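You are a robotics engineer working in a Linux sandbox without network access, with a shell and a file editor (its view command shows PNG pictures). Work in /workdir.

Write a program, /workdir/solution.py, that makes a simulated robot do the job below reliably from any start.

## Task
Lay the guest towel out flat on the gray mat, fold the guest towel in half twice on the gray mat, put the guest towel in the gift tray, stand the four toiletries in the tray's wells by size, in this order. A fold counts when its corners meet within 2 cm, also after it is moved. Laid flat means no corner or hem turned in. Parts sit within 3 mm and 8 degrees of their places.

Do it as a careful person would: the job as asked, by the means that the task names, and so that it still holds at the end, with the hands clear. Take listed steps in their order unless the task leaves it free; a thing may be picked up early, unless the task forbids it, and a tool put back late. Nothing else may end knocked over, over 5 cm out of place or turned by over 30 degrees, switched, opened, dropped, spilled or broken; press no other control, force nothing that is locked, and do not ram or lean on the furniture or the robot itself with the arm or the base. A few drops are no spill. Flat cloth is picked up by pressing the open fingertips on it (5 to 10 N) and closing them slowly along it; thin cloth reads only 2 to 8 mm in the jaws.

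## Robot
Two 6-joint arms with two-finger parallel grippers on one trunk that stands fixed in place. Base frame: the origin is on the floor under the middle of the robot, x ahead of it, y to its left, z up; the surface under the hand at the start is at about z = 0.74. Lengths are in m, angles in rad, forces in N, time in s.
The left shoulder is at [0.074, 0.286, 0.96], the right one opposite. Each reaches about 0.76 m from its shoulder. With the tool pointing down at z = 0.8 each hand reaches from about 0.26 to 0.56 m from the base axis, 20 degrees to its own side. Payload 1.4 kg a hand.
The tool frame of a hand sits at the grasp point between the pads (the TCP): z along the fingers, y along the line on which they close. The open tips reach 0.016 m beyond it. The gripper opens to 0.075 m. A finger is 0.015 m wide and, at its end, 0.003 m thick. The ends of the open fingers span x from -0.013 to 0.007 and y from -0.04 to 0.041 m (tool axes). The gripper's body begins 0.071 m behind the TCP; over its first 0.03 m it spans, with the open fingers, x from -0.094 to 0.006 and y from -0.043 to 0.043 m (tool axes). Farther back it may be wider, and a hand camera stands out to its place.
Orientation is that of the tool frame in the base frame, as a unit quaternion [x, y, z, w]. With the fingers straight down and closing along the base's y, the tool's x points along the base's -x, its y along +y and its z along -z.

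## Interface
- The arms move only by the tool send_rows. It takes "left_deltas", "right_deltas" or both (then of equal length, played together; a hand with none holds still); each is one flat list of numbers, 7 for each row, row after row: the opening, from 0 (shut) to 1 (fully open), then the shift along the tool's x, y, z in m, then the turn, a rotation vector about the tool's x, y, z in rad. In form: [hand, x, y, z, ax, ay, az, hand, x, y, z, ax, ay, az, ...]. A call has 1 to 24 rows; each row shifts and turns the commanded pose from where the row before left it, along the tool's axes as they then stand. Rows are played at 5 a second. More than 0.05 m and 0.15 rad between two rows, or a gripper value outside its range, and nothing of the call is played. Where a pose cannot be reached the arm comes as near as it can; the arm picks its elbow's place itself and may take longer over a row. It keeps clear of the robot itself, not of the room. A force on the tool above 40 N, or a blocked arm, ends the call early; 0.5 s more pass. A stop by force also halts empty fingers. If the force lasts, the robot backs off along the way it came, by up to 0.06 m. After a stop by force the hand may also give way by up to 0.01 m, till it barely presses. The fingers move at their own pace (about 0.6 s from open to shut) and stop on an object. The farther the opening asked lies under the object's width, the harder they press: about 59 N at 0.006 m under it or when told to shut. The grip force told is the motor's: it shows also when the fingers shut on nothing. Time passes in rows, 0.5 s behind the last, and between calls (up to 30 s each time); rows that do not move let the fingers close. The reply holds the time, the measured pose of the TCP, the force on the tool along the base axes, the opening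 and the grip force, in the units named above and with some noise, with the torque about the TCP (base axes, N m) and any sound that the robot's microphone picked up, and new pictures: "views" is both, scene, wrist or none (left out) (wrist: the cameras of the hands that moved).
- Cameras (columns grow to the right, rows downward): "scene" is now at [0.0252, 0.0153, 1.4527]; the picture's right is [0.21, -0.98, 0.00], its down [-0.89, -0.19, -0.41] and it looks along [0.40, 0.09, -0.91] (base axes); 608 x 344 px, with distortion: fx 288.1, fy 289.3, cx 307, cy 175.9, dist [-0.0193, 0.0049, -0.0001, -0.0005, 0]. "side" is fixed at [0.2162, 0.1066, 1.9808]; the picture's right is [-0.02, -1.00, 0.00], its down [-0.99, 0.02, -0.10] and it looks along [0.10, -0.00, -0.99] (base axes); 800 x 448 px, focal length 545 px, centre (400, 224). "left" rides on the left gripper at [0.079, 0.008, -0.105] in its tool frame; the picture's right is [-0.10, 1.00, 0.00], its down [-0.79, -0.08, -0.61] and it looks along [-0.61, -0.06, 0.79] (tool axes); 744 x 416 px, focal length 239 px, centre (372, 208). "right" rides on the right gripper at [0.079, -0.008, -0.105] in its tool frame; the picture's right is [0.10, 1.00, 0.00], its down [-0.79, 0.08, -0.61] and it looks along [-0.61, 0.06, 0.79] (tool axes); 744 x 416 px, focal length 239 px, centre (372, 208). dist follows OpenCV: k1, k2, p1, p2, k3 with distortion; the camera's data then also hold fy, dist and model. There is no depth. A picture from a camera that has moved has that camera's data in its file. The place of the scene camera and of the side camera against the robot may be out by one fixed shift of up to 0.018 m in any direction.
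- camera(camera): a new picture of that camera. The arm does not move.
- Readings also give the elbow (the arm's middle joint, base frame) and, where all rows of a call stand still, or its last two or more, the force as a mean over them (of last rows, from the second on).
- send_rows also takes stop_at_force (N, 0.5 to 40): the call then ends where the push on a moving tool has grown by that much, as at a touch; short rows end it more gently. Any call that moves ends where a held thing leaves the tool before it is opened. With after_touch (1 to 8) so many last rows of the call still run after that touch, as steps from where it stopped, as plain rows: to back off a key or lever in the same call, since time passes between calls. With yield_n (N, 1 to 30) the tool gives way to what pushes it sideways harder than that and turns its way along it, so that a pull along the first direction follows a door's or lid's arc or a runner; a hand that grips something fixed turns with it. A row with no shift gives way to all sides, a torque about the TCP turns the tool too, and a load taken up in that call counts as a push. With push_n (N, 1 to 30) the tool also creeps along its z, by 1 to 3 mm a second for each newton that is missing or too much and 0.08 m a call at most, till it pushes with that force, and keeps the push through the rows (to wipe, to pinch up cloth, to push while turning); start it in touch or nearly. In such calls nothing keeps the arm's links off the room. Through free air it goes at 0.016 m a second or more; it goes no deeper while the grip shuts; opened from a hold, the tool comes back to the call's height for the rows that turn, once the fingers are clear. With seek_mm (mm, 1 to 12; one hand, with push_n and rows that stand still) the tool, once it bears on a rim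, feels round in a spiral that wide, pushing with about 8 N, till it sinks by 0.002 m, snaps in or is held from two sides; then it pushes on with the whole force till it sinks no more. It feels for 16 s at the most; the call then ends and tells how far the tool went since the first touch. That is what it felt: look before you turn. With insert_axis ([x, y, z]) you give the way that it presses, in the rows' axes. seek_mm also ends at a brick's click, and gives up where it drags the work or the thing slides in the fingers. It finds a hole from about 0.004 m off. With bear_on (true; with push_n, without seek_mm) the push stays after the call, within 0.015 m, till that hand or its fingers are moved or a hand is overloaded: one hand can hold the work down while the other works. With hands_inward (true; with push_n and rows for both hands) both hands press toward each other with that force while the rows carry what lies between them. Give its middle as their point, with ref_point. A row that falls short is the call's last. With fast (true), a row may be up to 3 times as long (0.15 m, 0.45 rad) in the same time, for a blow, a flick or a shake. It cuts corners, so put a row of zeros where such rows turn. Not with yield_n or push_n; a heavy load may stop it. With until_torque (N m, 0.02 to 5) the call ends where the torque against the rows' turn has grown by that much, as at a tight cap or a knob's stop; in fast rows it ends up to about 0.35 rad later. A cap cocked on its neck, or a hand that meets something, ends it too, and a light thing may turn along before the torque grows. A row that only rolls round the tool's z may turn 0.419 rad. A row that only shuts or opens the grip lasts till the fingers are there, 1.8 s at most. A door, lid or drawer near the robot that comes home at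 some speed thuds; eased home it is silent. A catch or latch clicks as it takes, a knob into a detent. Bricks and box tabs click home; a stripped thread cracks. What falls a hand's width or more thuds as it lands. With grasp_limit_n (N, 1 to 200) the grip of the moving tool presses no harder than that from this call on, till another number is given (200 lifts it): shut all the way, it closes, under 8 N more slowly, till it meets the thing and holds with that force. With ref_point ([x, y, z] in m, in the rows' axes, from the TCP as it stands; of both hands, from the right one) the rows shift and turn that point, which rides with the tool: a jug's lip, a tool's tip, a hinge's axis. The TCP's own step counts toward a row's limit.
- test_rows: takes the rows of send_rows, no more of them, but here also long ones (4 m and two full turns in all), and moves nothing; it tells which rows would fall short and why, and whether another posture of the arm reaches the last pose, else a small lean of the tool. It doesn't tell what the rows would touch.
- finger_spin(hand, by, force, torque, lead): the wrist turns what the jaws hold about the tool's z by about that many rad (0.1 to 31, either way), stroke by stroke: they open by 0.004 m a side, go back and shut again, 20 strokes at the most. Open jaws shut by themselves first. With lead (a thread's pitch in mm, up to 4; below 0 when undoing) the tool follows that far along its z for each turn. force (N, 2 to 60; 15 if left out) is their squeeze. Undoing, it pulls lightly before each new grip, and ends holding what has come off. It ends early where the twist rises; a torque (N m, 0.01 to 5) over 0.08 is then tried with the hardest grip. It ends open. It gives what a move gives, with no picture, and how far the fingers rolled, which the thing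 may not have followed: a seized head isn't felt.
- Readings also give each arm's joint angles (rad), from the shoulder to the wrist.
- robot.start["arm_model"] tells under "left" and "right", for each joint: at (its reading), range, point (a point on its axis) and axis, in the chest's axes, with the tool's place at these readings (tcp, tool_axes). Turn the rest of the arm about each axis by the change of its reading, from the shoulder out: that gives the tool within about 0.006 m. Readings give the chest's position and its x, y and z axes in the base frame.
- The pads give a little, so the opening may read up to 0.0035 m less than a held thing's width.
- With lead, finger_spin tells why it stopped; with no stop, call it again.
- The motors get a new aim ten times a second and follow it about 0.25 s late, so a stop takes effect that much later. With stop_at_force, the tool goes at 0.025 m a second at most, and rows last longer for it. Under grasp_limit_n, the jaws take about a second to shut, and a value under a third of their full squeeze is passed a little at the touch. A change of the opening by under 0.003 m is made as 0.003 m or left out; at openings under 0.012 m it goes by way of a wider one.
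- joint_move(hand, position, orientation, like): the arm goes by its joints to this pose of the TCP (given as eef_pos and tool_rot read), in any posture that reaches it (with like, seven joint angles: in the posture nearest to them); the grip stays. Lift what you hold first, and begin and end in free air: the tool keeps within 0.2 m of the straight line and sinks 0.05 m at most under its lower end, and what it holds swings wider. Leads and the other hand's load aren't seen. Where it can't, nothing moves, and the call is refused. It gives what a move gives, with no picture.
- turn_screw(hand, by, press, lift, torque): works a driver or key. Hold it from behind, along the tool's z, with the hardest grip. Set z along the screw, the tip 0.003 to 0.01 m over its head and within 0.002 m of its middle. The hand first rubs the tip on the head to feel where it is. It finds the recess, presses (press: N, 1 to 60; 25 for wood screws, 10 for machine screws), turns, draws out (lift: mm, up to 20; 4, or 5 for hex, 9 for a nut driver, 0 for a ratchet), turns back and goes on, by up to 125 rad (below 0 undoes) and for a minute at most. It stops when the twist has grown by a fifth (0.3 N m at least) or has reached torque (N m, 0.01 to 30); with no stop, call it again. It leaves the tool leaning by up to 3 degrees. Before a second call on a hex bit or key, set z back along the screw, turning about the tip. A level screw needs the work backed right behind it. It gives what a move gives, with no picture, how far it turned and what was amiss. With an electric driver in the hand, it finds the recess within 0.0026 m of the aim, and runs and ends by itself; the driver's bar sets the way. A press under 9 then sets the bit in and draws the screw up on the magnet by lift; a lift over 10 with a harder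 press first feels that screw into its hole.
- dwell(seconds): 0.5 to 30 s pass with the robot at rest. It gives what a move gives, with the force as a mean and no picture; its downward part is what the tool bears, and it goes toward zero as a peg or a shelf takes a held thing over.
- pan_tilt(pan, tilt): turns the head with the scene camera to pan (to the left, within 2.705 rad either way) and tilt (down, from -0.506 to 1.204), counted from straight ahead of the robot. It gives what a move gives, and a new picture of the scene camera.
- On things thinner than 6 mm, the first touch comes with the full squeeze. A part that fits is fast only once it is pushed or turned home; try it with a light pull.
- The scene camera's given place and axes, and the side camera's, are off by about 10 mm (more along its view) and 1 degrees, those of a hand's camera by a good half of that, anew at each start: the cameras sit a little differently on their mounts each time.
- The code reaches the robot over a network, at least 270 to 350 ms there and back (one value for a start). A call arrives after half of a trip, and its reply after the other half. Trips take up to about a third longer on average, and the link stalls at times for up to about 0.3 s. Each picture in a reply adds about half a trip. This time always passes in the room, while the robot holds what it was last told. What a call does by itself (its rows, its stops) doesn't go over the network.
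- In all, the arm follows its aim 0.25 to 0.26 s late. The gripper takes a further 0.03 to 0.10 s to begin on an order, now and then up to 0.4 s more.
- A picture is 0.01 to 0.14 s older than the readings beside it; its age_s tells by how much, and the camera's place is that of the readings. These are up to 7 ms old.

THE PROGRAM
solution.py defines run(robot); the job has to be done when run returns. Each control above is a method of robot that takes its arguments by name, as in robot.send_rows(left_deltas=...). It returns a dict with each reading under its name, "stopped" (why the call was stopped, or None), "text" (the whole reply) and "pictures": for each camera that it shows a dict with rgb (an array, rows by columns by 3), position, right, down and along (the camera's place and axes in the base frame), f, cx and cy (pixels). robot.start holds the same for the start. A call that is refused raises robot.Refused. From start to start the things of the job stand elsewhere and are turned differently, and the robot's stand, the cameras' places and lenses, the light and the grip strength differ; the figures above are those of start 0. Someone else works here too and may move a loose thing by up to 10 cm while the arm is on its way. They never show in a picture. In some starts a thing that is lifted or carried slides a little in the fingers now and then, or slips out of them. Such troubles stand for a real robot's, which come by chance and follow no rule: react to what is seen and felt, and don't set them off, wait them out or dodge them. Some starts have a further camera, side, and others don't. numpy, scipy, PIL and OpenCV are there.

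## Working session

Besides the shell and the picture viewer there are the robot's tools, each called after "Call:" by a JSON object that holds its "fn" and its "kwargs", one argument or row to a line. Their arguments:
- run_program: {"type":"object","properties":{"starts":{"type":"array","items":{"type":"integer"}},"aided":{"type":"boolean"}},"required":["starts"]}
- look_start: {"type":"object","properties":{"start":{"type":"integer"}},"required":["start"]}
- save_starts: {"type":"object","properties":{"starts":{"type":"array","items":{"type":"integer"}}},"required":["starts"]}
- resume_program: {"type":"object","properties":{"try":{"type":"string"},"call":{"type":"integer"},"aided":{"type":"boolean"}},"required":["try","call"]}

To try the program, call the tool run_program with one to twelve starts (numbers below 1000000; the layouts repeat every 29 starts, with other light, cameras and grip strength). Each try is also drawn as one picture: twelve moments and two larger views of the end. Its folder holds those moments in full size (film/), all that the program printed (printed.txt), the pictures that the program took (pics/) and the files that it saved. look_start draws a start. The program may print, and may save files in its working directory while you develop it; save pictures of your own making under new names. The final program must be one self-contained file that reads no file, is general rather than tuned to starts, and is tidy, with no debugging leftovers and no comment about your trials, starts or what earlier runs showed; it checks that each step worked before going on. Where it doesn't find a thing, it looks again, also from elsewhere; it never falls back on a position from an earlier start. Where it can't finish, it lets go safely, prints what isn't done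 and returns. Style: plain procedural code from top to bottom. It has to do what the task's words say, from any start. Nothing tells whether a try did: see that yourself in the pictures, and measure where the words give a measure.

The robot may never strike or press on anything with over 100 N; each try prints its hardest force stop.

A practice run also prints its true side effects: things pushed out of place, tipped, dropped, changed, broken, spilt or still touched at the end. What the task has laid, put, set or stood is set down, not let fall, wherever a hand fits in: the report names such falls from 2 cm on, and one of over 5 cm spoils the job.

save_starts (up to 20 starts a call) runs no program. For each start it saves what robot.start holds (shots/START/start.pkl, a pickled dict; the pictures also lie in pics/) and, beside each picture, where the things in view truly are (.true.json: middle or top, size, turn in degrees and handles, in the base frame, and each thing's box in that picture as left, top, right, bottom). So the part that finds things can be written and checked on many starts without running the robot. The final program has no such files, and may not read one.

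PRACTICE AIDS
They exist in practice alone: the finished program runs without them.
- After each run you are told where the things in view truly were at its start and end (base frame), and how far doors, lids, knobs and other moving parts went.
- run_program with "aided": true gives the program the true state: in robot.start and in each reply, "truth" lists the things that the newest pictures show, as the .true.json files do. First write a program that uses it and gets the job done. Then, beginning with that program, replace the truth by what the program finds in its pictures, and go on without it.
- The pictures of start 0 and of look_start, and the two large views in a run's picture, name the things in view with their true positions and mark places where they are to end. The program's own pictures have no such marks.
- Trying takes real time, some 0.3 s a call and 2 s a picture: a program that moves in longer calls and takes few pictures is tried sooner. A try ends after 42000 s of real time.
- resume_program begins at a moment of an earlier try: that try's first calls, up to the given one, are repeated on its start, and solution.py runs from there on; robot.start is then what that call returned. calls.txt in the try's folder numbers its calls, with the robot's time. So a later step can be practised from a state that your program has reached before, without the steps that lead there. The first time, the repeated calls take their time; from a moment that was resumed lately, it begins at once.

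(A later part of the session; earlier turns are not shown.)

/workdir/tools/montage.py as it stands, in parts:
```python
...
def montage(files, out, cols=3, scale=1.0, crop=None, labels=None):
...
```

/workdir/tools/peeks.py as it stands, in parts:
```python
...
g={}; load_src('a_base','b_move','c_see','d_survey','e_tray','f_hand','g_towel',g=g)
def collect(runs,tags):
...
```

```bash
cd /workdir; cat tools/ops.py; cat tools/montage.py; python tools/ops.py 033 across2 force3 squeeze3 | grep -vE 'hover|look' | cut -c1-200 | head -90
```

```text
# ops.py RUN : corner offsets (cm; along = toward the open end, across = toward the hems) after each fold / carry
import sys,re,glob,numpy as np
for d in sorted(glob.glob(f'/workdir/runs/{sys.argv[1]}_*')):
    out=[]; order=None; w=''; txt=open(d+'/log.txt').read(); new="'meet3'" in txt; way=-1 if new or "'way': -1" in txt else 1; pk=None
    for l in open(d+'/log.txt'):
        if l.startswith('  #'): continue
        if re.match(r"\[\d+\] \{",l): V=eval(l[l.index('{'):]); cfg=' '.join(str(V.get(k)) for k in sys.argv[2:])
        m=re.match(r'\[\d+\] packet \[(.*?)\]',l)
        if m: pk=float(m[1].split()[2])
        m=re.match(r'\[\d+\] (STATE .*|STRIP .*|FOLD \S+|TRAY \S+|FEEL \[.*?\]|ERROR|NOT FLAT|FLAT)',l)
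        if m and new and out and len(out[-1])<200: out[-1]+=' | '+m[1].replace('STATE ','')
        m=re.match(r"\[\d+\] how (.*)",l)
        if m: w+=' '+m[1].replace(' ','')
        m=re.match(r'\[(\d+)\] closed \w+ \[.*?\] ([\d.]+)',l)
        if m: w+=' w%.1f'%(1000*float(m[2]))
        m=re.match(r'\[\d+\] slip \[.*?\] \[(.*?)\]',l)
        if m: w+=' cant%.2f'%abs(float(m[1].split()[1]))
        if 'FLAT' in l: w=''
        if 'MISS' in l and order is not None: out.append('   MISS'+w); w=''
        m=re.match(r'\[(\d+)\] (fold1|fold2|before unfold|after \w+) TOWEL (\[\[.*?\]\]) open \S+ top (\S+)',l)
        if not m: continue
        c=np.array(eval(m[3]))*100
        if m[2]=="fold1":
            y=np.argsort(c[:,1]); R=y[:2][np.argsort(c[y[:2],2])]; L=y[2:][np.argsort(c[y[2:],2])]; order=[L[0],L[1],R[1],R[0]][::way]; c=c[order]
            al=(c[0]-c[3])[:2]; al/=np.linalg.norm(al); hd=np.arctan2(al[1],al[0]); M=np.array([al,[way*al[1],-way*al[0]]]).T
            out.append('   %3s fold1 stays(%+.1f %+.1f) moves(%+.1f %+.1f) top %.1f'%(m[1],*(c[1]-c[0])[:2]@M,*(c[2]-c[3])[:2]@M,float(m[4])*100-74.1)+w); w=''; continue
        c=c[order]; rest=open(d+'/log.txt').read().split(l)[-1]; p=re.match(r'\[\d+\] packet \[(.*?)\]',re.sub(r'  #.*\n','',rest))
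        if new: hd=pk
        elif p and m[2]!='held2': hd=float(p[1].split()[2])
        al=np.array([np.cos(hd),np.sin(hd)]); o=(c-c[0])[:,:2]@np.array([al,[way*al[1],-way*al[0]]]).T; D=np.linalg.norm(o[:,None]-o,axis=-1)
        out.append('   %3s %-10s al %+.1f %+.1f %+.1f  ac %+.1f %+.1f %+.1f  z %s gap %.1f span %.1f top %.1f'%(m[1],m[2],*o[1:,0],*o[1:,1],np.round(c[:,2]-c[:,2].min(),1),o[2,0]-o[3,0],D.max(),float(m[4])*100-74.1)+w+(' <'+cfg+'>')*(m[2] in('after tray',) and len(sys.argv)>2)); w=''
    print(d[-9:],*[o+'\n' for o in out],end='\n' if not out else '')
import sys, numpy as np
from PIL import Image, ImageDraw
def montage(files, out, cols=3, scale=1.0, crop=None, labels=None):
    ims=[]
    for i,f in enumerate(files):
        im=Image.open(f).convert('RGB') if isinstance(f,str) else Image.fromarray(f)
        if crop: im=im.crop(crop)
        if scale!=1: im=im.resize((int(im.width*scale),int(im.height*scale)),Image.LANCZOS)
        d=ImageDraw.Draw(im)
        lab=labels[i] if labels else (f if isinstance(f,str) else str(i))
        d.text((3,3),str(lab)[-40:],fill=(255,255,0))
        ims.append(im)
    w=max(i.width for i in ims); h=max(i.height for i in ims)
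    rows=(len(ims)+cols-1)//cols
    M=Image.new('RGB',(w*cols,h*rows))
    for k,im in enumerate(ims): M.paste(im,((k%cols)*w,(k//cols)*h))
    M.save(out)
if __name__=='__main__':
    montage(sys.argv[4:],sys.argv[1],int(sys.argv[2]),float(sys.argv[3]))
start3481    235 fold1 stays(-0.0 -0.5) moves(+1.6 +0.4) top 2.2 w3.6 w3.6
    249 fold1 stays(-0.1 -0.5) moves(+1.4 +0.3) top 2.2 | STRIP 0.1196 0.0039 | STRIP 0.1277 0.0169 | askew | NOT FLAT | anyhow
start3511    204 fold1 stays(-0.6 +0.7) moves(+0.8 +0.5) top 2.2 w2.9 w4.8
    218 fold1 stays(-0.6 +0.6) moves(+0.8 +0.3) top 2.2 | STRIP 0.1251 0.0039 | STRIP 0.128 0.0093 | folded
    272 fold2      al -0.5 +0.3 -2.1  ac +0.5 -0.7 -1.4  z [0.  0.6 1.4 3.2] gap 2.3 span 2.5 top 4.5 w16.2 cant0.75 | FOLD 0.0269
    300 after stroke al -0.5 +0.3 -1.4  ac +0.5 -0.7 -1.2  z [0.  0.6 1.3 2.3] gap 1.6 span 2.0 top 4.5 | FOLD 0.0199 | ready | in the tray
    359 after tray al +0.9 +1.8 +0.4  ac +0.7 +0.3 +0.7  z [0.  0.5 1.4 1.9] gap 1.4 span 1.8 top 5.1 w9.0 cant0.70 <-0.013 6.5 200> | TRAY 0.0167 | askew | FLAT | halved
    575 fold1 stays(-0.6 +1.4) moves(+1.2 +1.5) top 2.1 w2.9 w2.9
    589 fold1 stays(-0.5 +1.5) moves(+1.1 +1.5) top 2.2 | STRIP 0.1309 0.0043 | STRIP 0.1365 0.0192 | askew | NOT FLAT | anyhow
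start3542    420 fold1 stays(-0.3 -0.4) moves(+2.1 -0.2) top 2.3 w4.3 w4.3
    434 fold1 stays(-0.3 -0.4) moves(+1.8 -0.2) top 2.2 | STRIP 0.1242 0.0031 | STRIP 0.1222 0.02 | askew | FLAT | halved
    808 fold1 stays(-0.7 +0.6) moves(+2.0 +0.7) top 2.6 w2.9 w2.9
    822 fold1 stays(-0.6 +0.7) moves(+2.0 +0.8) top 2.5 | STRIP 0.1267 0.0106 | STRIP 0.1303 inf | askew | NOT FLAT | anyhow
start3573    208 fold1 stays(+0.1 -0.3) moves(+1.2 +1.3) top 2.2 w3.8 w4.8
    223 fold1 stays(+0.1 -0.3) moves(+1.1 +1.1) top 2.2 | STRIP 0.1238 0.0048 | STRIP 0.1291 0.0175 | askew | FLAT | halved
    437 fold1 stays(-0.9 +0.2) moves(+0.8 +0.0) top 2.7 w3.6 w4.8
    452 fold1 stays(-0.8 +0.3) moves(+0.6 -0.1) top 2.7 | STRIP 0.1235 0.0078 | STRIP 0.1294 0.0043 | folded
    506 fold2      al -0.8 +0.4 -1.2  ac +0.3 -0.1 -0.0  z [0.  1.1 1.6 2.5] gap 1.6 span 1.6 top 4.3 w16.2 cant0.65 | FOLD 0.016 | ready | in the tray
    566 after tray al +1.4 +2.4 +1.1  ac +0.7 +0.8 +1.7  z [0.  0.6 1.2 1.9] gap 1.4 span 2.6 top 5.1 w9.0 cant0.70 <-0.009 10 200>
    583 after nudge al +1.4 +2.4 +1.0  ac +0.8 +0.8 +1.7  z [0.  0.5 1.1 1.8] gap 1.4 span 2.5 top 5.1 | TRAY 0.0178 | askew | NOT FLAT | anyhow
start3603    284 fold1 stays(-0.1 -0.4) moves(+0.7 +0.3) top 2.1 w5.1 w4.8
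    301 fold1 stays(-0.1 -0.4) moves(+0.6 +0.2) top 2.1 | STRIP 0.1274 0.004 | STRIP 0.1265 0.0062 | folded
    351 fold2      al -0.0 +0.6 -0.4  ac -0.4 -0.2 -0.4  z [0.  0.6 1.1 2.1] gap 1.0 span 1.0 top 3.9 w15.8 cant0.85 | FOLD 0.01 | ready | in the tray
    411 after tray al +0.7 +0.9 +0.6  ac +0.4 +0.2 +0.8  z [0.  0.6 1.3 3.3] gap 0.3 span 1.0 top 5.9 w19.4 cant0.71 <-0.009 6.5 12> | TRAY 0.0071 | askew
    MISS w19.0 cant0.75 w7.5 w7.8 w5.3 w3.8 w3.4 | FLAT | halved
    866 fold1 stays(-0.2 +0.2) moves(-1.2 -1.5) top 2.1 w3.8 w3.2
    880 fold1 stays(-0.2 +0.2) moves(-1.1 -1.5) top 2.1 | STRIP 0.1266 0.0044 | STRIP 0.1267 0.0198 | askew | NOT FLAT | anyhow
start3634    209 fold1 stays(-0.9 +1.1) moves(+1.3 -0.1) top 2.2 w3.6 w4.0
    226 fold1 stays(-0.9 +1.2) moves(+1.2 -0.1) top 2.3 | STRIP 0.1243 0.0161 | STRIP 0.1253 0.011 | folded
    276 fold2      al -0.8 +0.0 -0.7  ac +1.2 +0.4 +0.8  z [0.  0.5 0.9 1.7] gap 0.8 span 1.4 top 4.1 w11.8 cant0.60 | FOLD 0.0111 | ready | in the tray
    338 after tray al +0.9 +2.0 +1.7  ac +0.7 +0.2 +0.8  z [0.  0.3 0.2 1.6] gap 0.3 span 2.0 top 5.1 w12.4 cant0.56 <-0.013 6.5 200>
    353 after nudge al +0.9 +2.0 +1.7  ac +0.7 +0.2 +0.7  z [0.  0.3 0.1 1.6] gap 0.3 span 2.0 top 5.0 | TRAY 0.0066 | askew | FLAT | halved
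    665 fold1 stays(-0.7 +0.2) moves(+0.8 -0.2) top 2.2 w7.2 w4.4
    683 fold1 stays(-0.7 +0.1) moves(+0.7 -0.2) top 2.2 | STRIP 0.124 0.0067 | STRIP 0.1212 0.0052 | folded
    732 fold2      al -0.8 +0.4 -1.4  ac +0.2 -0.2 -0.1  z [0.  0.6 1.7 3.2] gap 1.8 span 1.8 top 4.0 w16.2 cant0.61 | FOLD 0.0256 | ready | in the tray
    795 after tray al +1.1 +2.3 +1.3  ac +0.5 +0.5 +1.6  z [0.  0.  2.1 2.4] gap 1.0 span 2.4 top 5.2 w14.0 cant0.56 <-0.009 10 12>
    811 after nudge al +1.2 +2.7 +1.7  ac +0.2 +0.4 +1.5  z [0.  0.  1.6 1.9] gap 1.0 span 2.7 top 5.0 | TRAY 0.0164 | askew | NOT FLAT | anyhow
start3665    254 fold1 stays(-0.4 -0.2) moves(+1.7 +0.9) top 2.2 w2.4 w3.4
    268 fold1 stays(-0.3 -0.3) moves(+1.6 +0.8) top 2.1 | STRIP 0.1271 0.0023 | STRIP 0.123 0.0184 | askew
    MISS w7.4 w3.4 w2.9
    MISS w4.1 w5.3 w10.8 w6.7 w7.7 w7.0 w6.0 w6.5 w6.7 w4.8 w5.0 w5.8 w4.6 w2.6 | NOT FLAT | anyhow
start3695    184 fold1 stays(-0.2 -0.5) moves(+1.0 -0.7) top 2.2 w3.4 w4.9 | STRIP 0.1259 0.0046 | STRIP 0.1264 0.0094 | folded
    233 fold2      al -0.2 +0.5 -1.5  ac -0.5 -0.9 -0.7  z [0.  0.6 1.7 2.9] gap 2.0 span 2.0 top 4.4 w16.4 cant0.75 | FOLD 0.0178 | ready | in the tray
    292 after tray al +1.9 +2.6 +0.8  ac +0.3 +0.5 +1.5  z [0.  0.1 1.  1.6] gap 1.8 span 2.6 top 5.0 w8.3 cant0.76 <-0.009 10 200> | TRAY 0.0221 | askew | FLAT | halved
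    819 fold1 stays(-0.9 -0.1) moves(+1.3 +0.5) top 2.6 w4.2 w4.4
    832 fold1 stays(-0.9 -0.1) moves(+1.2 +0.5) top 2.6 | STRIP 0.1267 0.0067 | STRIP 0.1252 0.01 | folded
    881 fold2      al -0.6 -0.2 -1.0  ac +0.1 -0.3 -0.7  z [0.  1.  1.4 2.7] gap 0.7 span 1.2 top 4.0 w12.1 cant0.71 | FOLD 0.0143 | ready | in the tray
start3726    208 fold1 stays(-0.6 +0.3) moves(+0.8 +0.0) top 2.3 w3.5 w5.5
    222 fold1 stays(-0.7 +0.4) moves(+0.8 -0.1) top 2.4 | STRIP 0.1215 0.0078 | STRIP 0.1311 0.0075 | folded
    272 fold2      al -0.5 +0.2 -1.0  ac +0.3 -1.8 -1.2  z [0.  0.8 1.1 2.8] gap 1.2 span 2.2 top 5.4 w16.8 cant0.90 | FOLD inf | askew
    MISS w8.6 w7.0 w2.7 w3.9 | NOT FLAT | anyhow
start3757    210 fold1 stays(-0.3 +0.3) moves(+1.3 +0.7) top 2.2 w5.0 w4.8
    225 fold1 stays(-0.4 +0.3) moves(+1.3 +0.7) top 2.2 | STRIP 0.1232 0.0039 | STRIP 0.1286 0.0184 | askew
    MISS w3.4 w3.6 | FLAT | halved
    846 fold1 stays(-0.8 +0.7) moves(+0.7 +0.5) top 2.6 w4.6 w4.8
    862 fold1 stays(-0.8 +0.8) moves(+0.6 +0.4) top 2.7 | STRIP 0.1233 0.0113 | STRIP 0.1275 0.0106 | folded
start3788    214 fold1 stays(-1.4 +0.9) moves(+1.1 +0.6) top 2.8 w4.8 w5.2
    228 fold1 stays(-1.4 +1.0) moves(+1.0 +0.5) top 2.8 | STRIP 0.1326 0.0178 | askew
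    MISS w7.0 w6.3 w2.6 | FLAT | halved
    525 fold1 stays(-0.3 -0.2) moves(+0.7 -0.2) top 2.4 w4.4 w7.0
    539 fold1 stays(-0.3 -0.3) moves(+0.6 -0.3) top 2.2 | STRIP 0.1258 0.0029 | STRIP 0.1261 0.0035 | folded
    593 fold2      al -0.3 +0.7 -0.3  ac -0.2 -1.7 -1.5  z [0.  0.6 1.2 2.4] gap 1.0 span 1.8 top 4.5 w12.6 cant0.70 | FOLD 0.0171 | ready
    626 after slide al -0.2 +0.7 -0.2  ac -0.4 -1.9 -1.8  z [0.  0.6 1.1 2.5] gap 1.0 span 2.1 top 4.7 | in the tray
    673 after tray al +6.7 -1.6 +0.8  ac -5.2 -6.3 -5.4  z [0.8 1.5 0.  2.6] gap -2.3 span 8.5 top 6.6 w19.2 cant0.75 <-0.013 10 12>
    692 after nudge al +6.8 -2.3 -0.6  ac -5.9 -6.5 -5.1  z [0.6 1.3 0.  2.7] gap -1.7 span 9.2 top 6.5 | anyhow | NOT FLAT | anyhow
start3818    264 fold1 stays(-0.7 +0.1) moves(+0.9 -0.2) top 2.2 w4.3 w6.2
    279 fold1 stays(-0.7 +0.0) moves(+0.8 -0.2) top 2.1 | STRIP 0.1302 0.0058 | STRIP 0.1294 0.0073 | folded
    330 fold2      al -0.6 +0.8 -0.6  ac -0.0 -1.0 -0.8  z [0.  0.6 0.8 2. ] gap 1.4 span 1.7 top 4.1 w11.3 cant0.60 | FOLD 0.0153 | ready | in the tray
    390 after tray al +0.8 +2.4 +1.7  ac -0.2 -1.5 -1.2  z [0.  0.5 0.3 2. ] gap 0.7 span 2.8 top 4.9 w9.7 cant0.71 <-0.009 10 200>
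    405 after nudge al +0.8 +2.4 +1.7  ac -0.2 -1.6 -1.3  z [0.  0.5 0.3 1.9] gap 0.7 span 2.9 top 4.9 | TRAY 0.0209 | askew | FLAT | halved
    802 fold1 stays(-0.4 -0.2) moves(+1.6 +0.7) top 2.9 w2.7 w5.1
    816 fold1 stays(-0.4 -0.3) moves(+1.2 +0.5) top 2.6 | STRIP 0.1228 0.0012 | STRIP 0.1308 0.0133 | folded
    865 fold2      al -0.2 +0.4 -1.1  ac +0.0 -0.8 -1.6  z [0.  1.4 1.3 3.4] gap 1.6 span 2.0 top 4.3 w12.4 cant0.76 | FOLD 0.0245 | ready | in the tray
```

```bash
cd /workdir; grep -h -B3 'OBL' runs/033_start3511/log.txt | cut -c1-330 | head -30; cat src/c_see.py | sed -n 1,110p
```

```text
       [-0.0102, -0.0005]]), np.float64(0.996222851746931))
  #111 t=279.4 real=539 send_rows {'left_deltas': 9, 'fast': True, 'views': 'wrist'} l [0.5332, 0.2181, 0.8064] F[-10.8, 3.4, 0.5] w0.0748 g0.0   ['140_left.png']
[279] oblique TOWEL [[0.391, 0.223, 0.775], [0.399, 0.2, 0.757], [0.411, 0.208, 0.749], [0.406, 0.203, 0.743]] open 0.27 top 0.786 edges [0.03  0.016 0.009 0.041] diag [0.036 0.016]
[279] OBL out left 1.59 [0.3370253068362166, 0.29041900303119444, -1.515297685025002] [0.09759061885967872, 0.07046689663417877] 0.7413
  #112 t=282.4 real=541 send_rows {'left_deltas': 10, 'fast': True, 'views': 'wrist'} l [0.2834, 0.252, 0.7961] F[0.5, 0.9, 2.8] w0.0748 g0.0   ['141_left.png']
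[282] oblique TOWEL [[0.391, 0.223, 0.775], [0.399, 0.2, 0.757], [0.411, 0.208, 0.749], [0.406, 0.203, 0.743]] open 0.27 top 0.786 edges [0.03  0.016 0.009 0.041] diag [0.036 0.016]
[282] OBL crease left 0.53 [0.3370253068362166, 0.29041900303119444, -1.515297685025002] [0.09759061885967872, 0.07046689663417877] 0.7413
--
       [-0.0057, -0.0057]]), np.float64(0.9878735383282806))
  #122 t=307.1 real=561 send_rows {'left_deltas': 9, 'fast': True, 'views': 'wrist'} l [0.5305, 0.2221, 0.8058] F[-0.8, 0.0, 1.8] w0.075 g0.1   ['152_left.png']
[307] oblique TOWEL [[0.393, 0.216, 0.766], [0.399, 0.2, 0.756], [0.411, 0.208, 0.749], [0.406, 0.203, 0.743]] open 0.27 top 0.786 edges [0.02  0.016 0.009 0.029] diag [0.026 0.015]
[307] OBL out left 1.59 [0.3371439513150832, 0.29038337395449365, -1.515297685025002] [0.09737317604530563, 0.07035928640219266] 0.7413
  #123 t=310.1 real=563 send_rows {'left_deltas': 10, 'fast': True, 'views': 'wrist'} l [0.2847, 0.2538, 0.7939] F[-0.6, 0.0, 2.2] w0.075 g0.0   ['153_left.png']
[310] oblique TOWEL [[0.393, 0.216, 0.766], [0.399, 0.2, 0.756], [0.411, 0.208, 0.749], [0.406, 0.203, 0.743]] open 0.27 top 0.786 edges [0.02  0.016 0.009 0.029] diag [0.026 0.015]
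[310] OBL crease left 0.53 [0.3371439513150832, 0.29038337395449365, -1.515297685025002] [0.09737317604530563, 0.07035928640219266] 0.7413
--
       [-0.0042, -0.011 ]]), np.float64(1.0))
  #145 t=366.3 real=678 send_rows {'left_deltas': 9, 'fast': True, 'views': 'wrist'} l [0.3485, -0.0651, 0.8092] F[0.6, -0.3, 2.4] w0.0748 g0.1   ['176_left.png']
[366] oblique TOWEL [[0.381, -0.042, 0.777], [0.367, -0.037, 0.772], [0.376, -0.041, 0.763], [0.385, -0.035, 0.758]] open 0.25 top 0.792 edges [0.016 0.013 0.012 0.021] diag [0.015 0.023]
[366] OBL out left 1.01 [0.4691923165089886, 0.011636051890947293, -3.204012622167397] [0.10011714783359091, 0.06614595724507065] 0.7565
  #146 t=369.1 real=680 send_rows {'left_deltas': 9, 'fast': True, 'views': 'wrist'} l [0.4324, 0.1124, 0.8058] F[-8.6, 3.4, 1.5] w0.0748 g0.1   ['177_left.png']
[369] oblique TOWEL [[0.381, -0.042, 0.777], [0.367, -0.037, 0.772], [0.376, -0.041, 0.763], [0.385, -0.035, 0.758]] open 0.25 top 0.792 edges [0.016 0.013 0.012 0.021] diag [0.015 0.023]
[369] OBL crease left 0.86 [0.4691923165089886, 0.011636051890947293, -3.204012622167397] [0.10011714783359091, 0.06614595724507065] 0.7565

# ---------------------------------------------------------------- cameras

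LIGHT, WARM, TRAY = range(3)
FINGER = np.array([[0.007, 0, 0.016], [-0.007, 0, 0.016], [0.007, 0.003, 0.016], [-0.007, 0.003, 0.016],
                   [0.003, 0.009, -0.007], [0.014, 0, -0.066], [0.01, 0.024, -0.066],
                   [-0.06, 0, -0.058], [-0.05, 0.024, -0.066]])
NEAR_TIP = np.array([0.007, 0.0, 0.015])


def picture(name, reply=None):
    """A picture with its camera's data, as the robot tells them."""
    reply = reply or state["reply"]
    shown = reply["pictures"][name]
    view = dict(name=name, rgb=shown["rgb"], dist=shown.get("dist"),
                f=np.array([shown["f"], shown.get("fy", shown["f"])]), c=np.array([shown["cx"], shown["cy"]]) - 0.5)
    p, R = np.array(shown["position"], float), np.column_stack([shown["right"], shown["down"], shown["along"]])
    if name in HANDS:
        tool_p, tool_R = view["reading"] = reading(name, reply)
        view.update(lines=joint_lines(name, tool_p, tool_R), jaw=reply[name + "_grip_width"])
        p, R = tool_R.T @ (p - tool_p), tool_R.T @ R
    view["told"] = p, R
    return placed(view)


def placed(view, error=None):
    """The picture with its camera put where it really is."""
    name, (p, R) = view["name"], view["told"]
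    if name not in HANDS:
        error = state["head"] if error is None else error
        return {**view, "p": p + error[3:], "R": turn(error[:3]) @ R}
    error = state["error"][name] if error is None else error
    tool_p, tool_R = true_pose(name, *view["reading"], error, view["lines"])
    askew = turn(error[10:])
    p = NEAR_TIP + askew @ (p + state["mount"][name] - NEAR_TIP)
    return {**view, "p": tool_p + tool_R @ p, "R": tool_R @ askew @ R, "tool": (tool_p, tool_R)}


def nudged(view, change):
    """The picture with its camera, and its hand, turned about the camera and shifted."""
    askew = turn(change[:3])
    moved = {**view, "p": view["p"] + change[3:], "R": askew @ view["R"]}
    if "tool" in view:
        moved["tool"] = moved["p"] + askew @ (view["tool"][0] - view["p"]), askew @ view["tool"][1]
    return moved


def look(name):
    """A new picture, with its colours worked out."""
    state["reply"] = {**state["reply"], **state["robot"].camera(camera=name)}
    return seen(name)


def seen(name, reply=None):
    return with_colours(picture(name, reply))


def distort(view, xy):
    if view["dist"] is None:
        return xy
    k1, k2, p1, p2, k3 = view["dist"]
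    x, y = xy[..., 0], xy[..., 1]
    r = np.minimum(x * x + y * y, 4.0)
    gain = 1 + r * (k1 + r * (k2 + r * k3))
    return np.stack([x * gain + 2 * p1 * x * y + p2 * (r + 2 * x * x),
                     y * gain + 2 * p2 * x * y + p1 * (r + 2 * y * y)], -1)


def project(view, points):
    local = (np.asarray(points) - view["p"]) @ view["R"]
    return distort(view, local[..., :2] / np.maximum(local[..., 2:], 1e-3)) * view["f"] + view["c"]


def rays(view, pixels):
    shown = (np.asarray(pixels, float) - view["c"]) / view["f"]
    xy = shown
    for _ in range(4):
        xy = xy + shown - distort(view, xy)
    return np.concatenate([xy, np.ones_like(xy[..., :1])], -1) @ view["R"].T


def on_level(view, pixels, z):
    d = rays(view, pixels)
    return view["p"] + d * (z - view["p"][2]) / np.minimum(d[..., 2:], -1e-3)


def sample(image, pixels, outside=0.0):
    """The image's values at these pixels (any leading shape)."""
    return ndimage.map_coordinates(image, [pixels[..., 1], pixels[..., 0]], output=np.float32, order=1, cval=outside)


def covered(view, points):
    """The pixels that the hull of these points covers."""
    mask = np.zeros(view["rgb"].shape[:2], np.uint8)
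    pixels = np.round(np.clip(project(view, points), -5000, 5000)).astype(np.int32)
    cv2.fillConvexPoly(mask, cv2.convexHull(pixels.reshape(-1, 2)), 1)
    return mask > 0


def grown(mask, pixels):
    disc = cv2.getStructuringElement(cv2.MORPH_ELLIPSE, (2 * abs(pixels) + 1,) * 2)
    return (cv2.dilate if pixels > 0 else cv2.erode)(mask.astype(np.uint8), disc) > 0


def finger_points(jaw, side):
    return (FINGER + [0, jaw / 2, 0]) * [1, side, 1]


def ramp(value, low, high):
    return np.clip((value - low) / (high - low), 0, 1)
```

```bash
cd /workdir; cat tools/peeks.py | head -50; cat tools/env.py | head -40; cat tools/pk.py | head -40
```

```text
# peeks.py RUNS : collect the peeks (view + true corners, bottom layer first) -> tmp/peeks.pkl
import sys,re,glob,pickle,numpy as np
sys.path.insert(0,'/workdir/tools')
from env import *
from pk import pics
g={}; load_src('a_base','b_move','c_see','d_survey','e_tray','f_hand','g_towel',g=g)
def collect(runs,tags):
  out=[]
  for r in runs:
    for d in sorted(glob.glob(f'/workdir/runs/{r}_*')):
        run=d.split('/')[-1]; tr=trace(run); by={e['n']:e for e in tr}
        class R: start=full_reply(run,tr[0])
        g['state'].clear(); g['begin'](R)
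        last=None; order=None; pose=None
        for l in open(d+'/log.txt'):
            if l.startswith('  #'):
                if '.png' in l: last=int(l.split()[0][1:])
                continue
            m=re.match(r'\[\d+\] packet \[(.*?)\] \[(.*?)\]',l)
            if m: pose=np.array(m[1].split(),float),np.array(m[2].split(),float)
            m=re.match(r'\[(\d+)\] ([\w ]+?) TOWEL (\[\[.*?\]\])',l)
            if not m: continue
            c=np.array(eval(m[3]))
            if m[2]=='fold1':
                y=np.argsort(c[:,1]); Rr=y[:2][np.argsort(c[y[:2],2])]; L=y[2:][np.argsort(c[y[2:],2])]; order=[L[0],L[1],Rr[1],Rr[0]][::-1]
            if m[2] in tags and last is not None and order is not None:
                e=by[last]; st=by.get(last+1,e)['st']; g['state'].update({a:b for a,b in st.items() if b is not None})
                rep=full_reply(run,e)
                for h in ('left','right'):
                    if h in rep['pictures']:
                        v=g['picture'](h,rep); v['file']=f"{d}/pics/{rep['pictures'][h]['file']}"; del v['rgb']
                        out.append(dict(run=run,t=int(m[1]),tag=m[2],view=v,c=c[order],pose=pose,cast=dict(st['cast']),tray=st['tray'],mat=st['mat'],mount=st['mount']))
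  return out
if __name__=='__main__':
    out=collect(sys.argv[1:],('top2','diag2','top4','diag4','end4','side4','hem4'))
    pickle.dump(out,open('/workdir/tmp/peeks.pkl','wb'))
    import collections; print(collections.Counter((p['run'][:3],p['tag']) for p in out))
import sys,os,glob,pickle,json,numpy as np
sys.path.insert(0,'/workdir/tools')
from PIL import Image
from montage import montage
import viz
def load_src(*names,g=None):
    for n in names: exec(compile(open(f'/workdir/src/{n}.py').read(),n,'exec'),g)
def trace(run):
    out=[]
    with open(f'/workdir/runs/{run}/trace.pkl','rb') as f:
        while True:
            try: out.append(pickle.load(f))
            except EOFError: break
    return out
def full_reply(run,e):
    r=dict(e['reply']); r['pictures']={c:dict(p) for c,p in r['pictures'].items()}
    for c in list(r['pictures']):
        f=[x for x in e['files'] if x.endswith(f'_{c}.png')]
        if f: r['pictures'][c]['rgb']=np.array(Image.open(f'/workdir/runs/{run}/pics/{f[-1]}').convert('RGB')); r['pictures'][c]['file']=f[-1]
        else: del r['pictures'][c]
    return r
def things(reply):
    t=reply.get('truth') or []
    return {th['name']+('_top' if 'top' in th else ''):th for th in (t if isinstance(t,list) else t['things'])}
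np.set_printoptions(precision=4,suppress=True,linewidth=200)
def draw_edges(g,view,rows,window=3,im=None):
    import cv2
    im=view['rgb'].copy() if im is None else im
    px,n,off,w,inv=g['find_edges'](view,rows,window)
    for p,o,ww,i in zip(px,off,w,inv):
        if i>0: cv2.circle(im,tuple(p.round().astype(int)),1,(0,255,0) if ww>0.3 and abs(o)<1.5 else (255,255,0) if ww>0.3 else (255,0,0),-1)
    return im
# pictures taken just before given tags: pk.py RUN tag1,tag2 [max]
import sys,re
def pics(run,tags):
    out=[]; last=[]
    for l in open(f'/workdir/runs/{run}/log.txt'):
        if l.startswith('  #'):
            f=re.findall(r"'(\d+_\w+\.png)'",l); n=int(l.split()[0][1:])
            if f: last=f
        m=re.match(r'\[(\d+)\] ([\w ]+?) TOWEL',l)
        if m and m.group(2) in tags: out.append((m.group(2),n,[f'/workdir/runs/{run}/pics/'+x for x in last]))
    return out
```

```bash
cd /workdir; cat > tools/obl.py <<'EOF'
# obl.py RUN tray|mat out.png [k0 k1]: crops of the peeks and oblique looks with the true corners
import sys,cv2,pickle
sys.path.insert(0,'/workdir/tools')
from peeks import *
out=collect(sys.argv[1].split(','),('peek','oblique'))
pickle.dump(out,open('/workdir/tmp/obl.pkl','wb'))
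ims,labs=[],[]; rows=[]
for k,p in enumerate(out):
    if p['tag']=='peek' and k+2<len(out) and out[k+1]['tag']=='oblique' and (p['c'][:,2].min()>0.753)==(sys.argv[2]=='tray'): rows.append(out[k:k+2])
k0,k1=map(int,sys.argv[4:6]) if len(sys.argv)>4 else (0,99)
for row in rows[k0:k1]:
    for p in row:
        v=p['view']; im=np.array(Image.open(v['file']).convert('RGB')); px=g['project'](v,p['c']); m=px.mean(0).round().astype(int); S=4; H=48
        pad=np.pad(im,((H,H),(H,H),(0,0))); crop=cv2.resize(pad[m[1]:m[1]+2*H,m[0]:m[0]+2*H],None,fx=S,fy=S,interpolation=cv2.INTER_CUBIC)
        for q,col in zip(px,[(255,0,0),(0,255,0),(255,255,0),(255,0,255)]): cv2.circle(crop,tuple(((q-m+H+0.5)*S).round().astype(int)),3,col,1)
        D=np.linalg.norm(p['c'][:,None,:2]-p['c'][:,:2],axis=-1).max()
        ims.append(crop); labs.append(f"{p['run'][-4:]} {p['t']} {p['tag']} span {100*D:.1f}")
montage(ims,sys.argv[3],4,1.0,labels=labs); print(len(rows))
EOF
python tools/obl.py 033 tray tmp/o1.png
```

```text
7
```

View /workdir/tmp/o1.png

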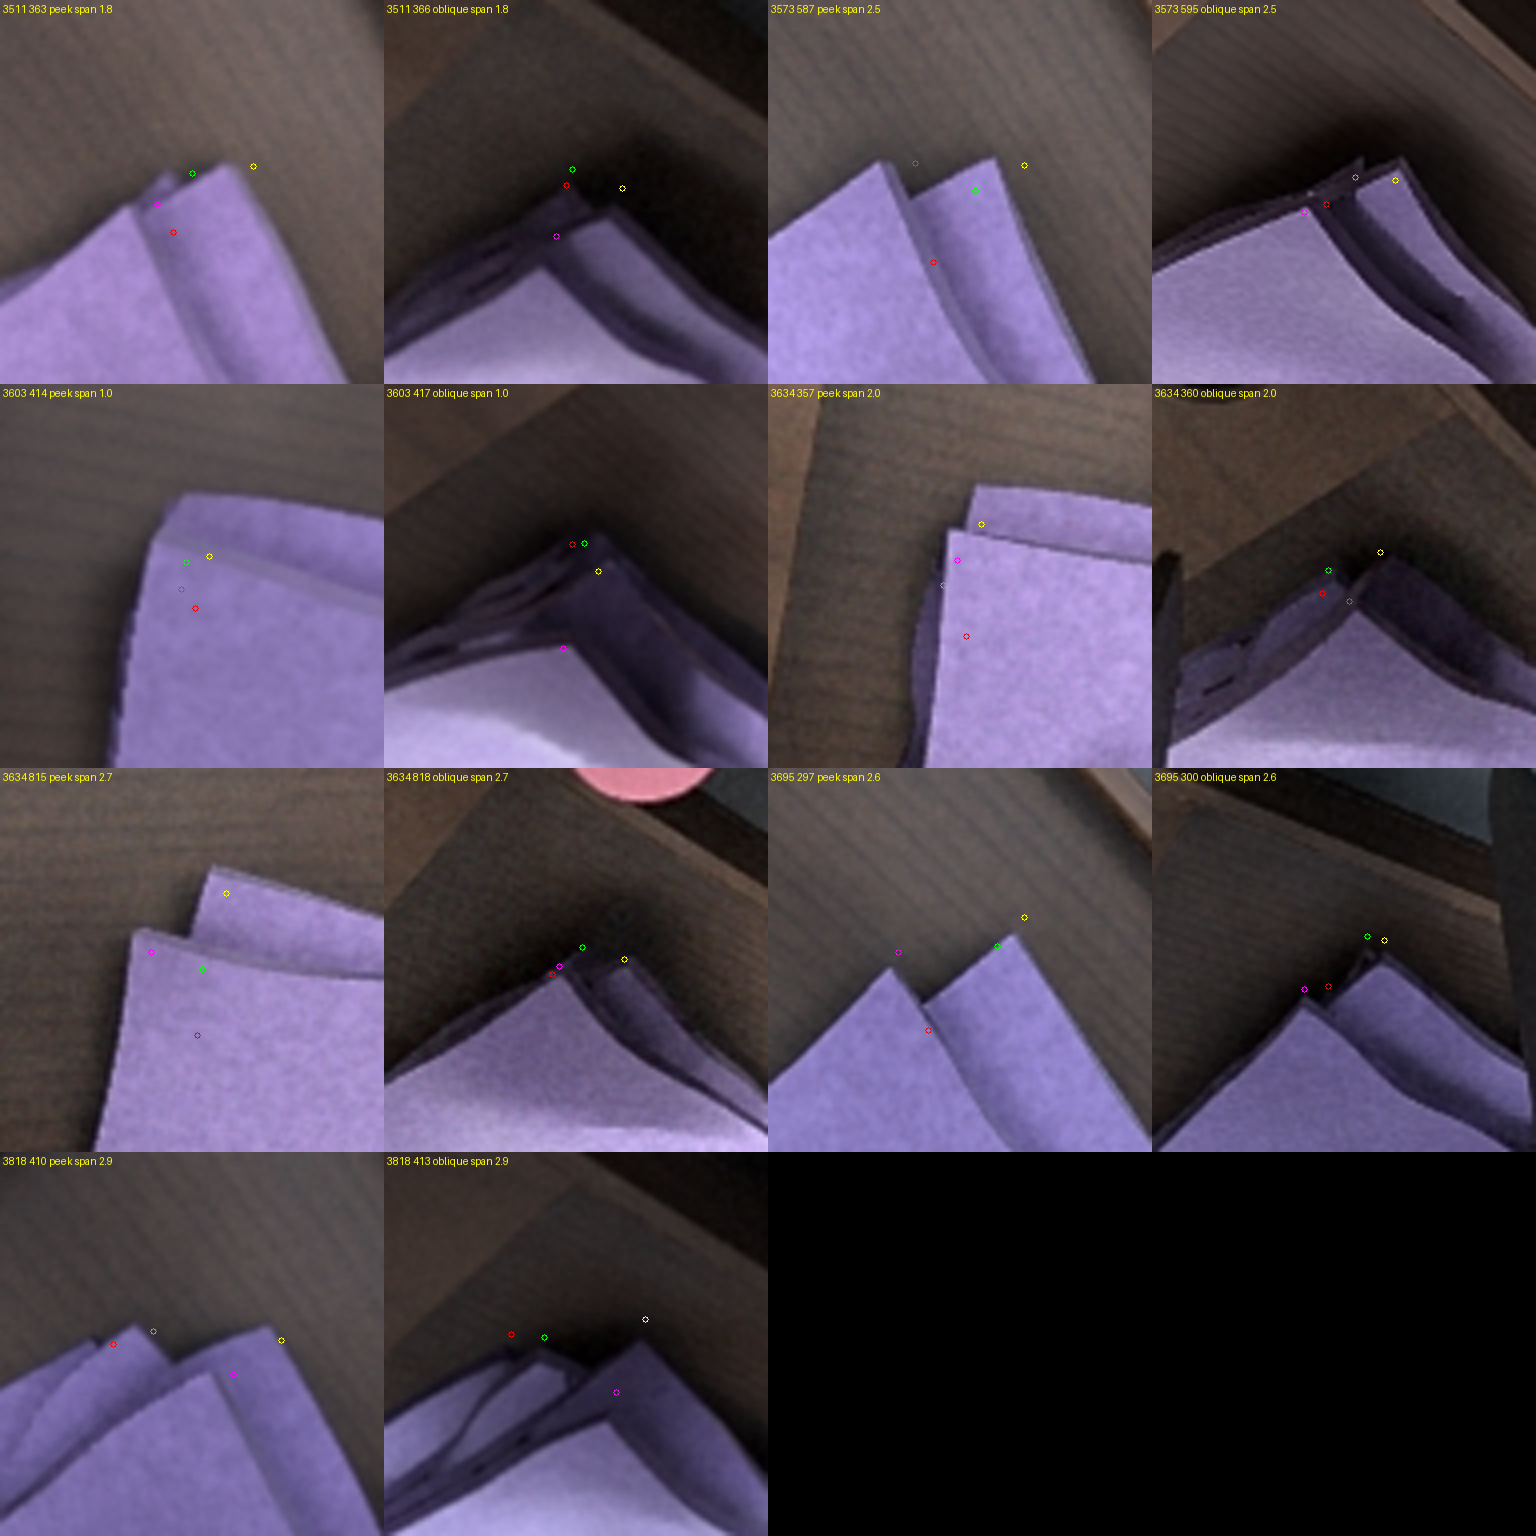

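```bash
cd /workdir; ls tmp/src_032 | head -20; grep -n -A32 'def unfold\|def open_second' tmp/src_032/*.py | cut -d: -f2- | sed 's/^[^ ]*py-//' | cut -c1-190 | head -90; python tools/ops.py 032 | cut -c1-230 | grep -iE 'unfold|open|askew' | head -30
```

```text
a_base.py
b_move.py
c_see.py
d_survey.py
dev.py
e_tray.py
f_hand.py
g_towel.py
h_cloth.py
i_fold.py
j_things.py
k_wells.py
l_main.py
old
x10.py
x11.py
x12.py
x13.py
x14.py
x15.py
131:def open_second(rim, pose, half):
132-    """Turn the folded towel's upper half back, so that it lies as a strip again."""
133-    inward = -ray(pose[2])
 V["rise4"]}
135-    end = landing(from_frame(half - [LONG + 0.015, 0.027], pose), -inward, -1, 0.035, 2)
136-

138-        return [hover(grip, *stop) for stop in ((0.01, 0.03, 0.5), (0.05, 0.09, 0.3), (0.14, 0.125, 0.0), (0.23, 0.09, -0.3))]
139-    steady_tilt("left", grip, track_of)
140-    fit_turn("left", end)
 grip}, rim, 12) or not carry({"left": track_of(grip) + [hover(end, 0.0, 0.04, 0.3)]}, 0.025):
142-        return False
 end})
 end}, 0.012, 0.03)
145-    return True
146-
147-
148-# ---------------------------------------------------------------- carrying the folded towel
149-

151-    """A grip on the folded towel's open end; its frame's x runs to that end, and the corners lie to the left."""
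152-    grip = make(from_frame(half - [0, V["inset3"]], pose), -ray(pose[2]), side, V["depth3"], 4, play=0.1, floor=floor)

154-        grip["jaw"] = grip["depth"] + 0.008
 pose, "hang": 2 * half[0] - grip["depth"] - 0.01, "cant": V["cant3"], "force": V["force3"]}
156-
157-

159-    """The track that brushes the hanging packet down, and slants the fingers so that they can slip out."""
160-    hang, cant = end["hang"], end["cant"]
2] + [hover(end, hang + V["drag3"] - 0.08, hang - 0.05, 0.7 * cant), hover(end, 0.0, 0.03, cant)]
162-
163-
--
144:def unfold():
145-    """Undo a second fold that hasn't worked."""
146-    home = packet_home()

148-        rim, pose, half, regular = folded_outline(PACKET_HALF, state["open"], 0.016)
 tw("before unfold")

151-            return "anyhow"
2] - home[:2]) < 0.06 and abs(wrap(pose[2] - home[2])) < 0.25:
153-            break
154-        push_packet(pose, home)
155-    dev_variant(4)
156-    return "halved" if open_second(rim, pose, half) else "askew"
157-
158-

160-    """Work the towel from step to step, going back where one hasn't worked; returns how it lies in the end."""
 fold_again, "folded": check_fold, "ready": put_in_tray, "in the tray": check_in_tray, "askew": unfold}
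162-    lies, passed = "heaped", []

 break

166-            passed.append(lies)
167-            lies = steps[lies]()

 "doubled"}.get(lies, lies)), []
170-        log("STATE", lies)
171-        let_go()
172-    return lies
173-
174-

176-    """Do the steps in their order; returns what isn't done."""
    988 after feel al +2.0 +2.2 +2.0  ac -1.5 +0.4 +2.4  z [0.  0.4 0.3 0.2] gap 0.2 span 3.9 top 5.0 | askew
    933 fold2      al -0.8 +0.2 -3.7  ac -0.4 -1.6 -0.1  z [0.  0.6 1.3 3.4] gap 3.9 span 4.2 top 5.0 w8.6 cant0.80 | FOLD inf | askew
    940 before unfold al -0.8 +0.2 -3.7  ac -0.4 -1.6 -0.1  z [0.  0.6 1.3 3.4] gap 3.9 span 4.2 top 4.9 | halved
    343 after feel al -0.6 +1.8 +2.0  ac -0.3 +1.7 +2.3  z [0.  0.5 0.  0.4] gap -0.3 span 3.7 top 5.2 | askew
    386 before unfold al -0.1 +1.8 +2.0  ac -1.2 +1.0 +1.4  z [0.  0.6 0.  0.5] gap -0.2 span 3.3 top 3.4 w11.0 cant0.70 | halved
    382 after feel al +0.5 +0.9 +0.7  ac -0.5 +1.1 +1.9  z [0.  0.2 0.  1.1] gap 0.2 span 2.4 top 5.0 | askew
    427 before unfold al +1.0 +2.0 +1.4  ac -0.7 +0.7 +1.4  z [0.  0.1 0.  0.7] gap 0.6 span 2.1 top 3.5 w14.8 cant0.70 | halved
    829 after feel al +1.0 +1.2 +0.1  ac -1.4 -0.5 +0.7  z [0.  0.5 1.3 1.4] gap 1.1 span 2.3 top 5.8 | askew
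    872 before unfold al +1.7 +1.7 +0.9  ac -4.1 -3.6 -2.7  z [0.  0.4 1.4 1.6] gap 0.8 span 4.4 top 3.3 w10.6 cant0.51 | halved
    587 fold2      al -0.2 +0.5 -0.6  ac -1.2 -0.5 +0.4  z [0.  0.6 0.9 2.7] gap 1.1 span 1.6 top 5.1 w12.3 cant0.75 | FOLD inf | askew
    594 before unfold al -0.2 +0.5 -0.6  ac -1.2 -0.5 +0.4  z [0.  0.6 0.9 2.7] gap 1.1 span 1.6 top 5.0 | halved
```

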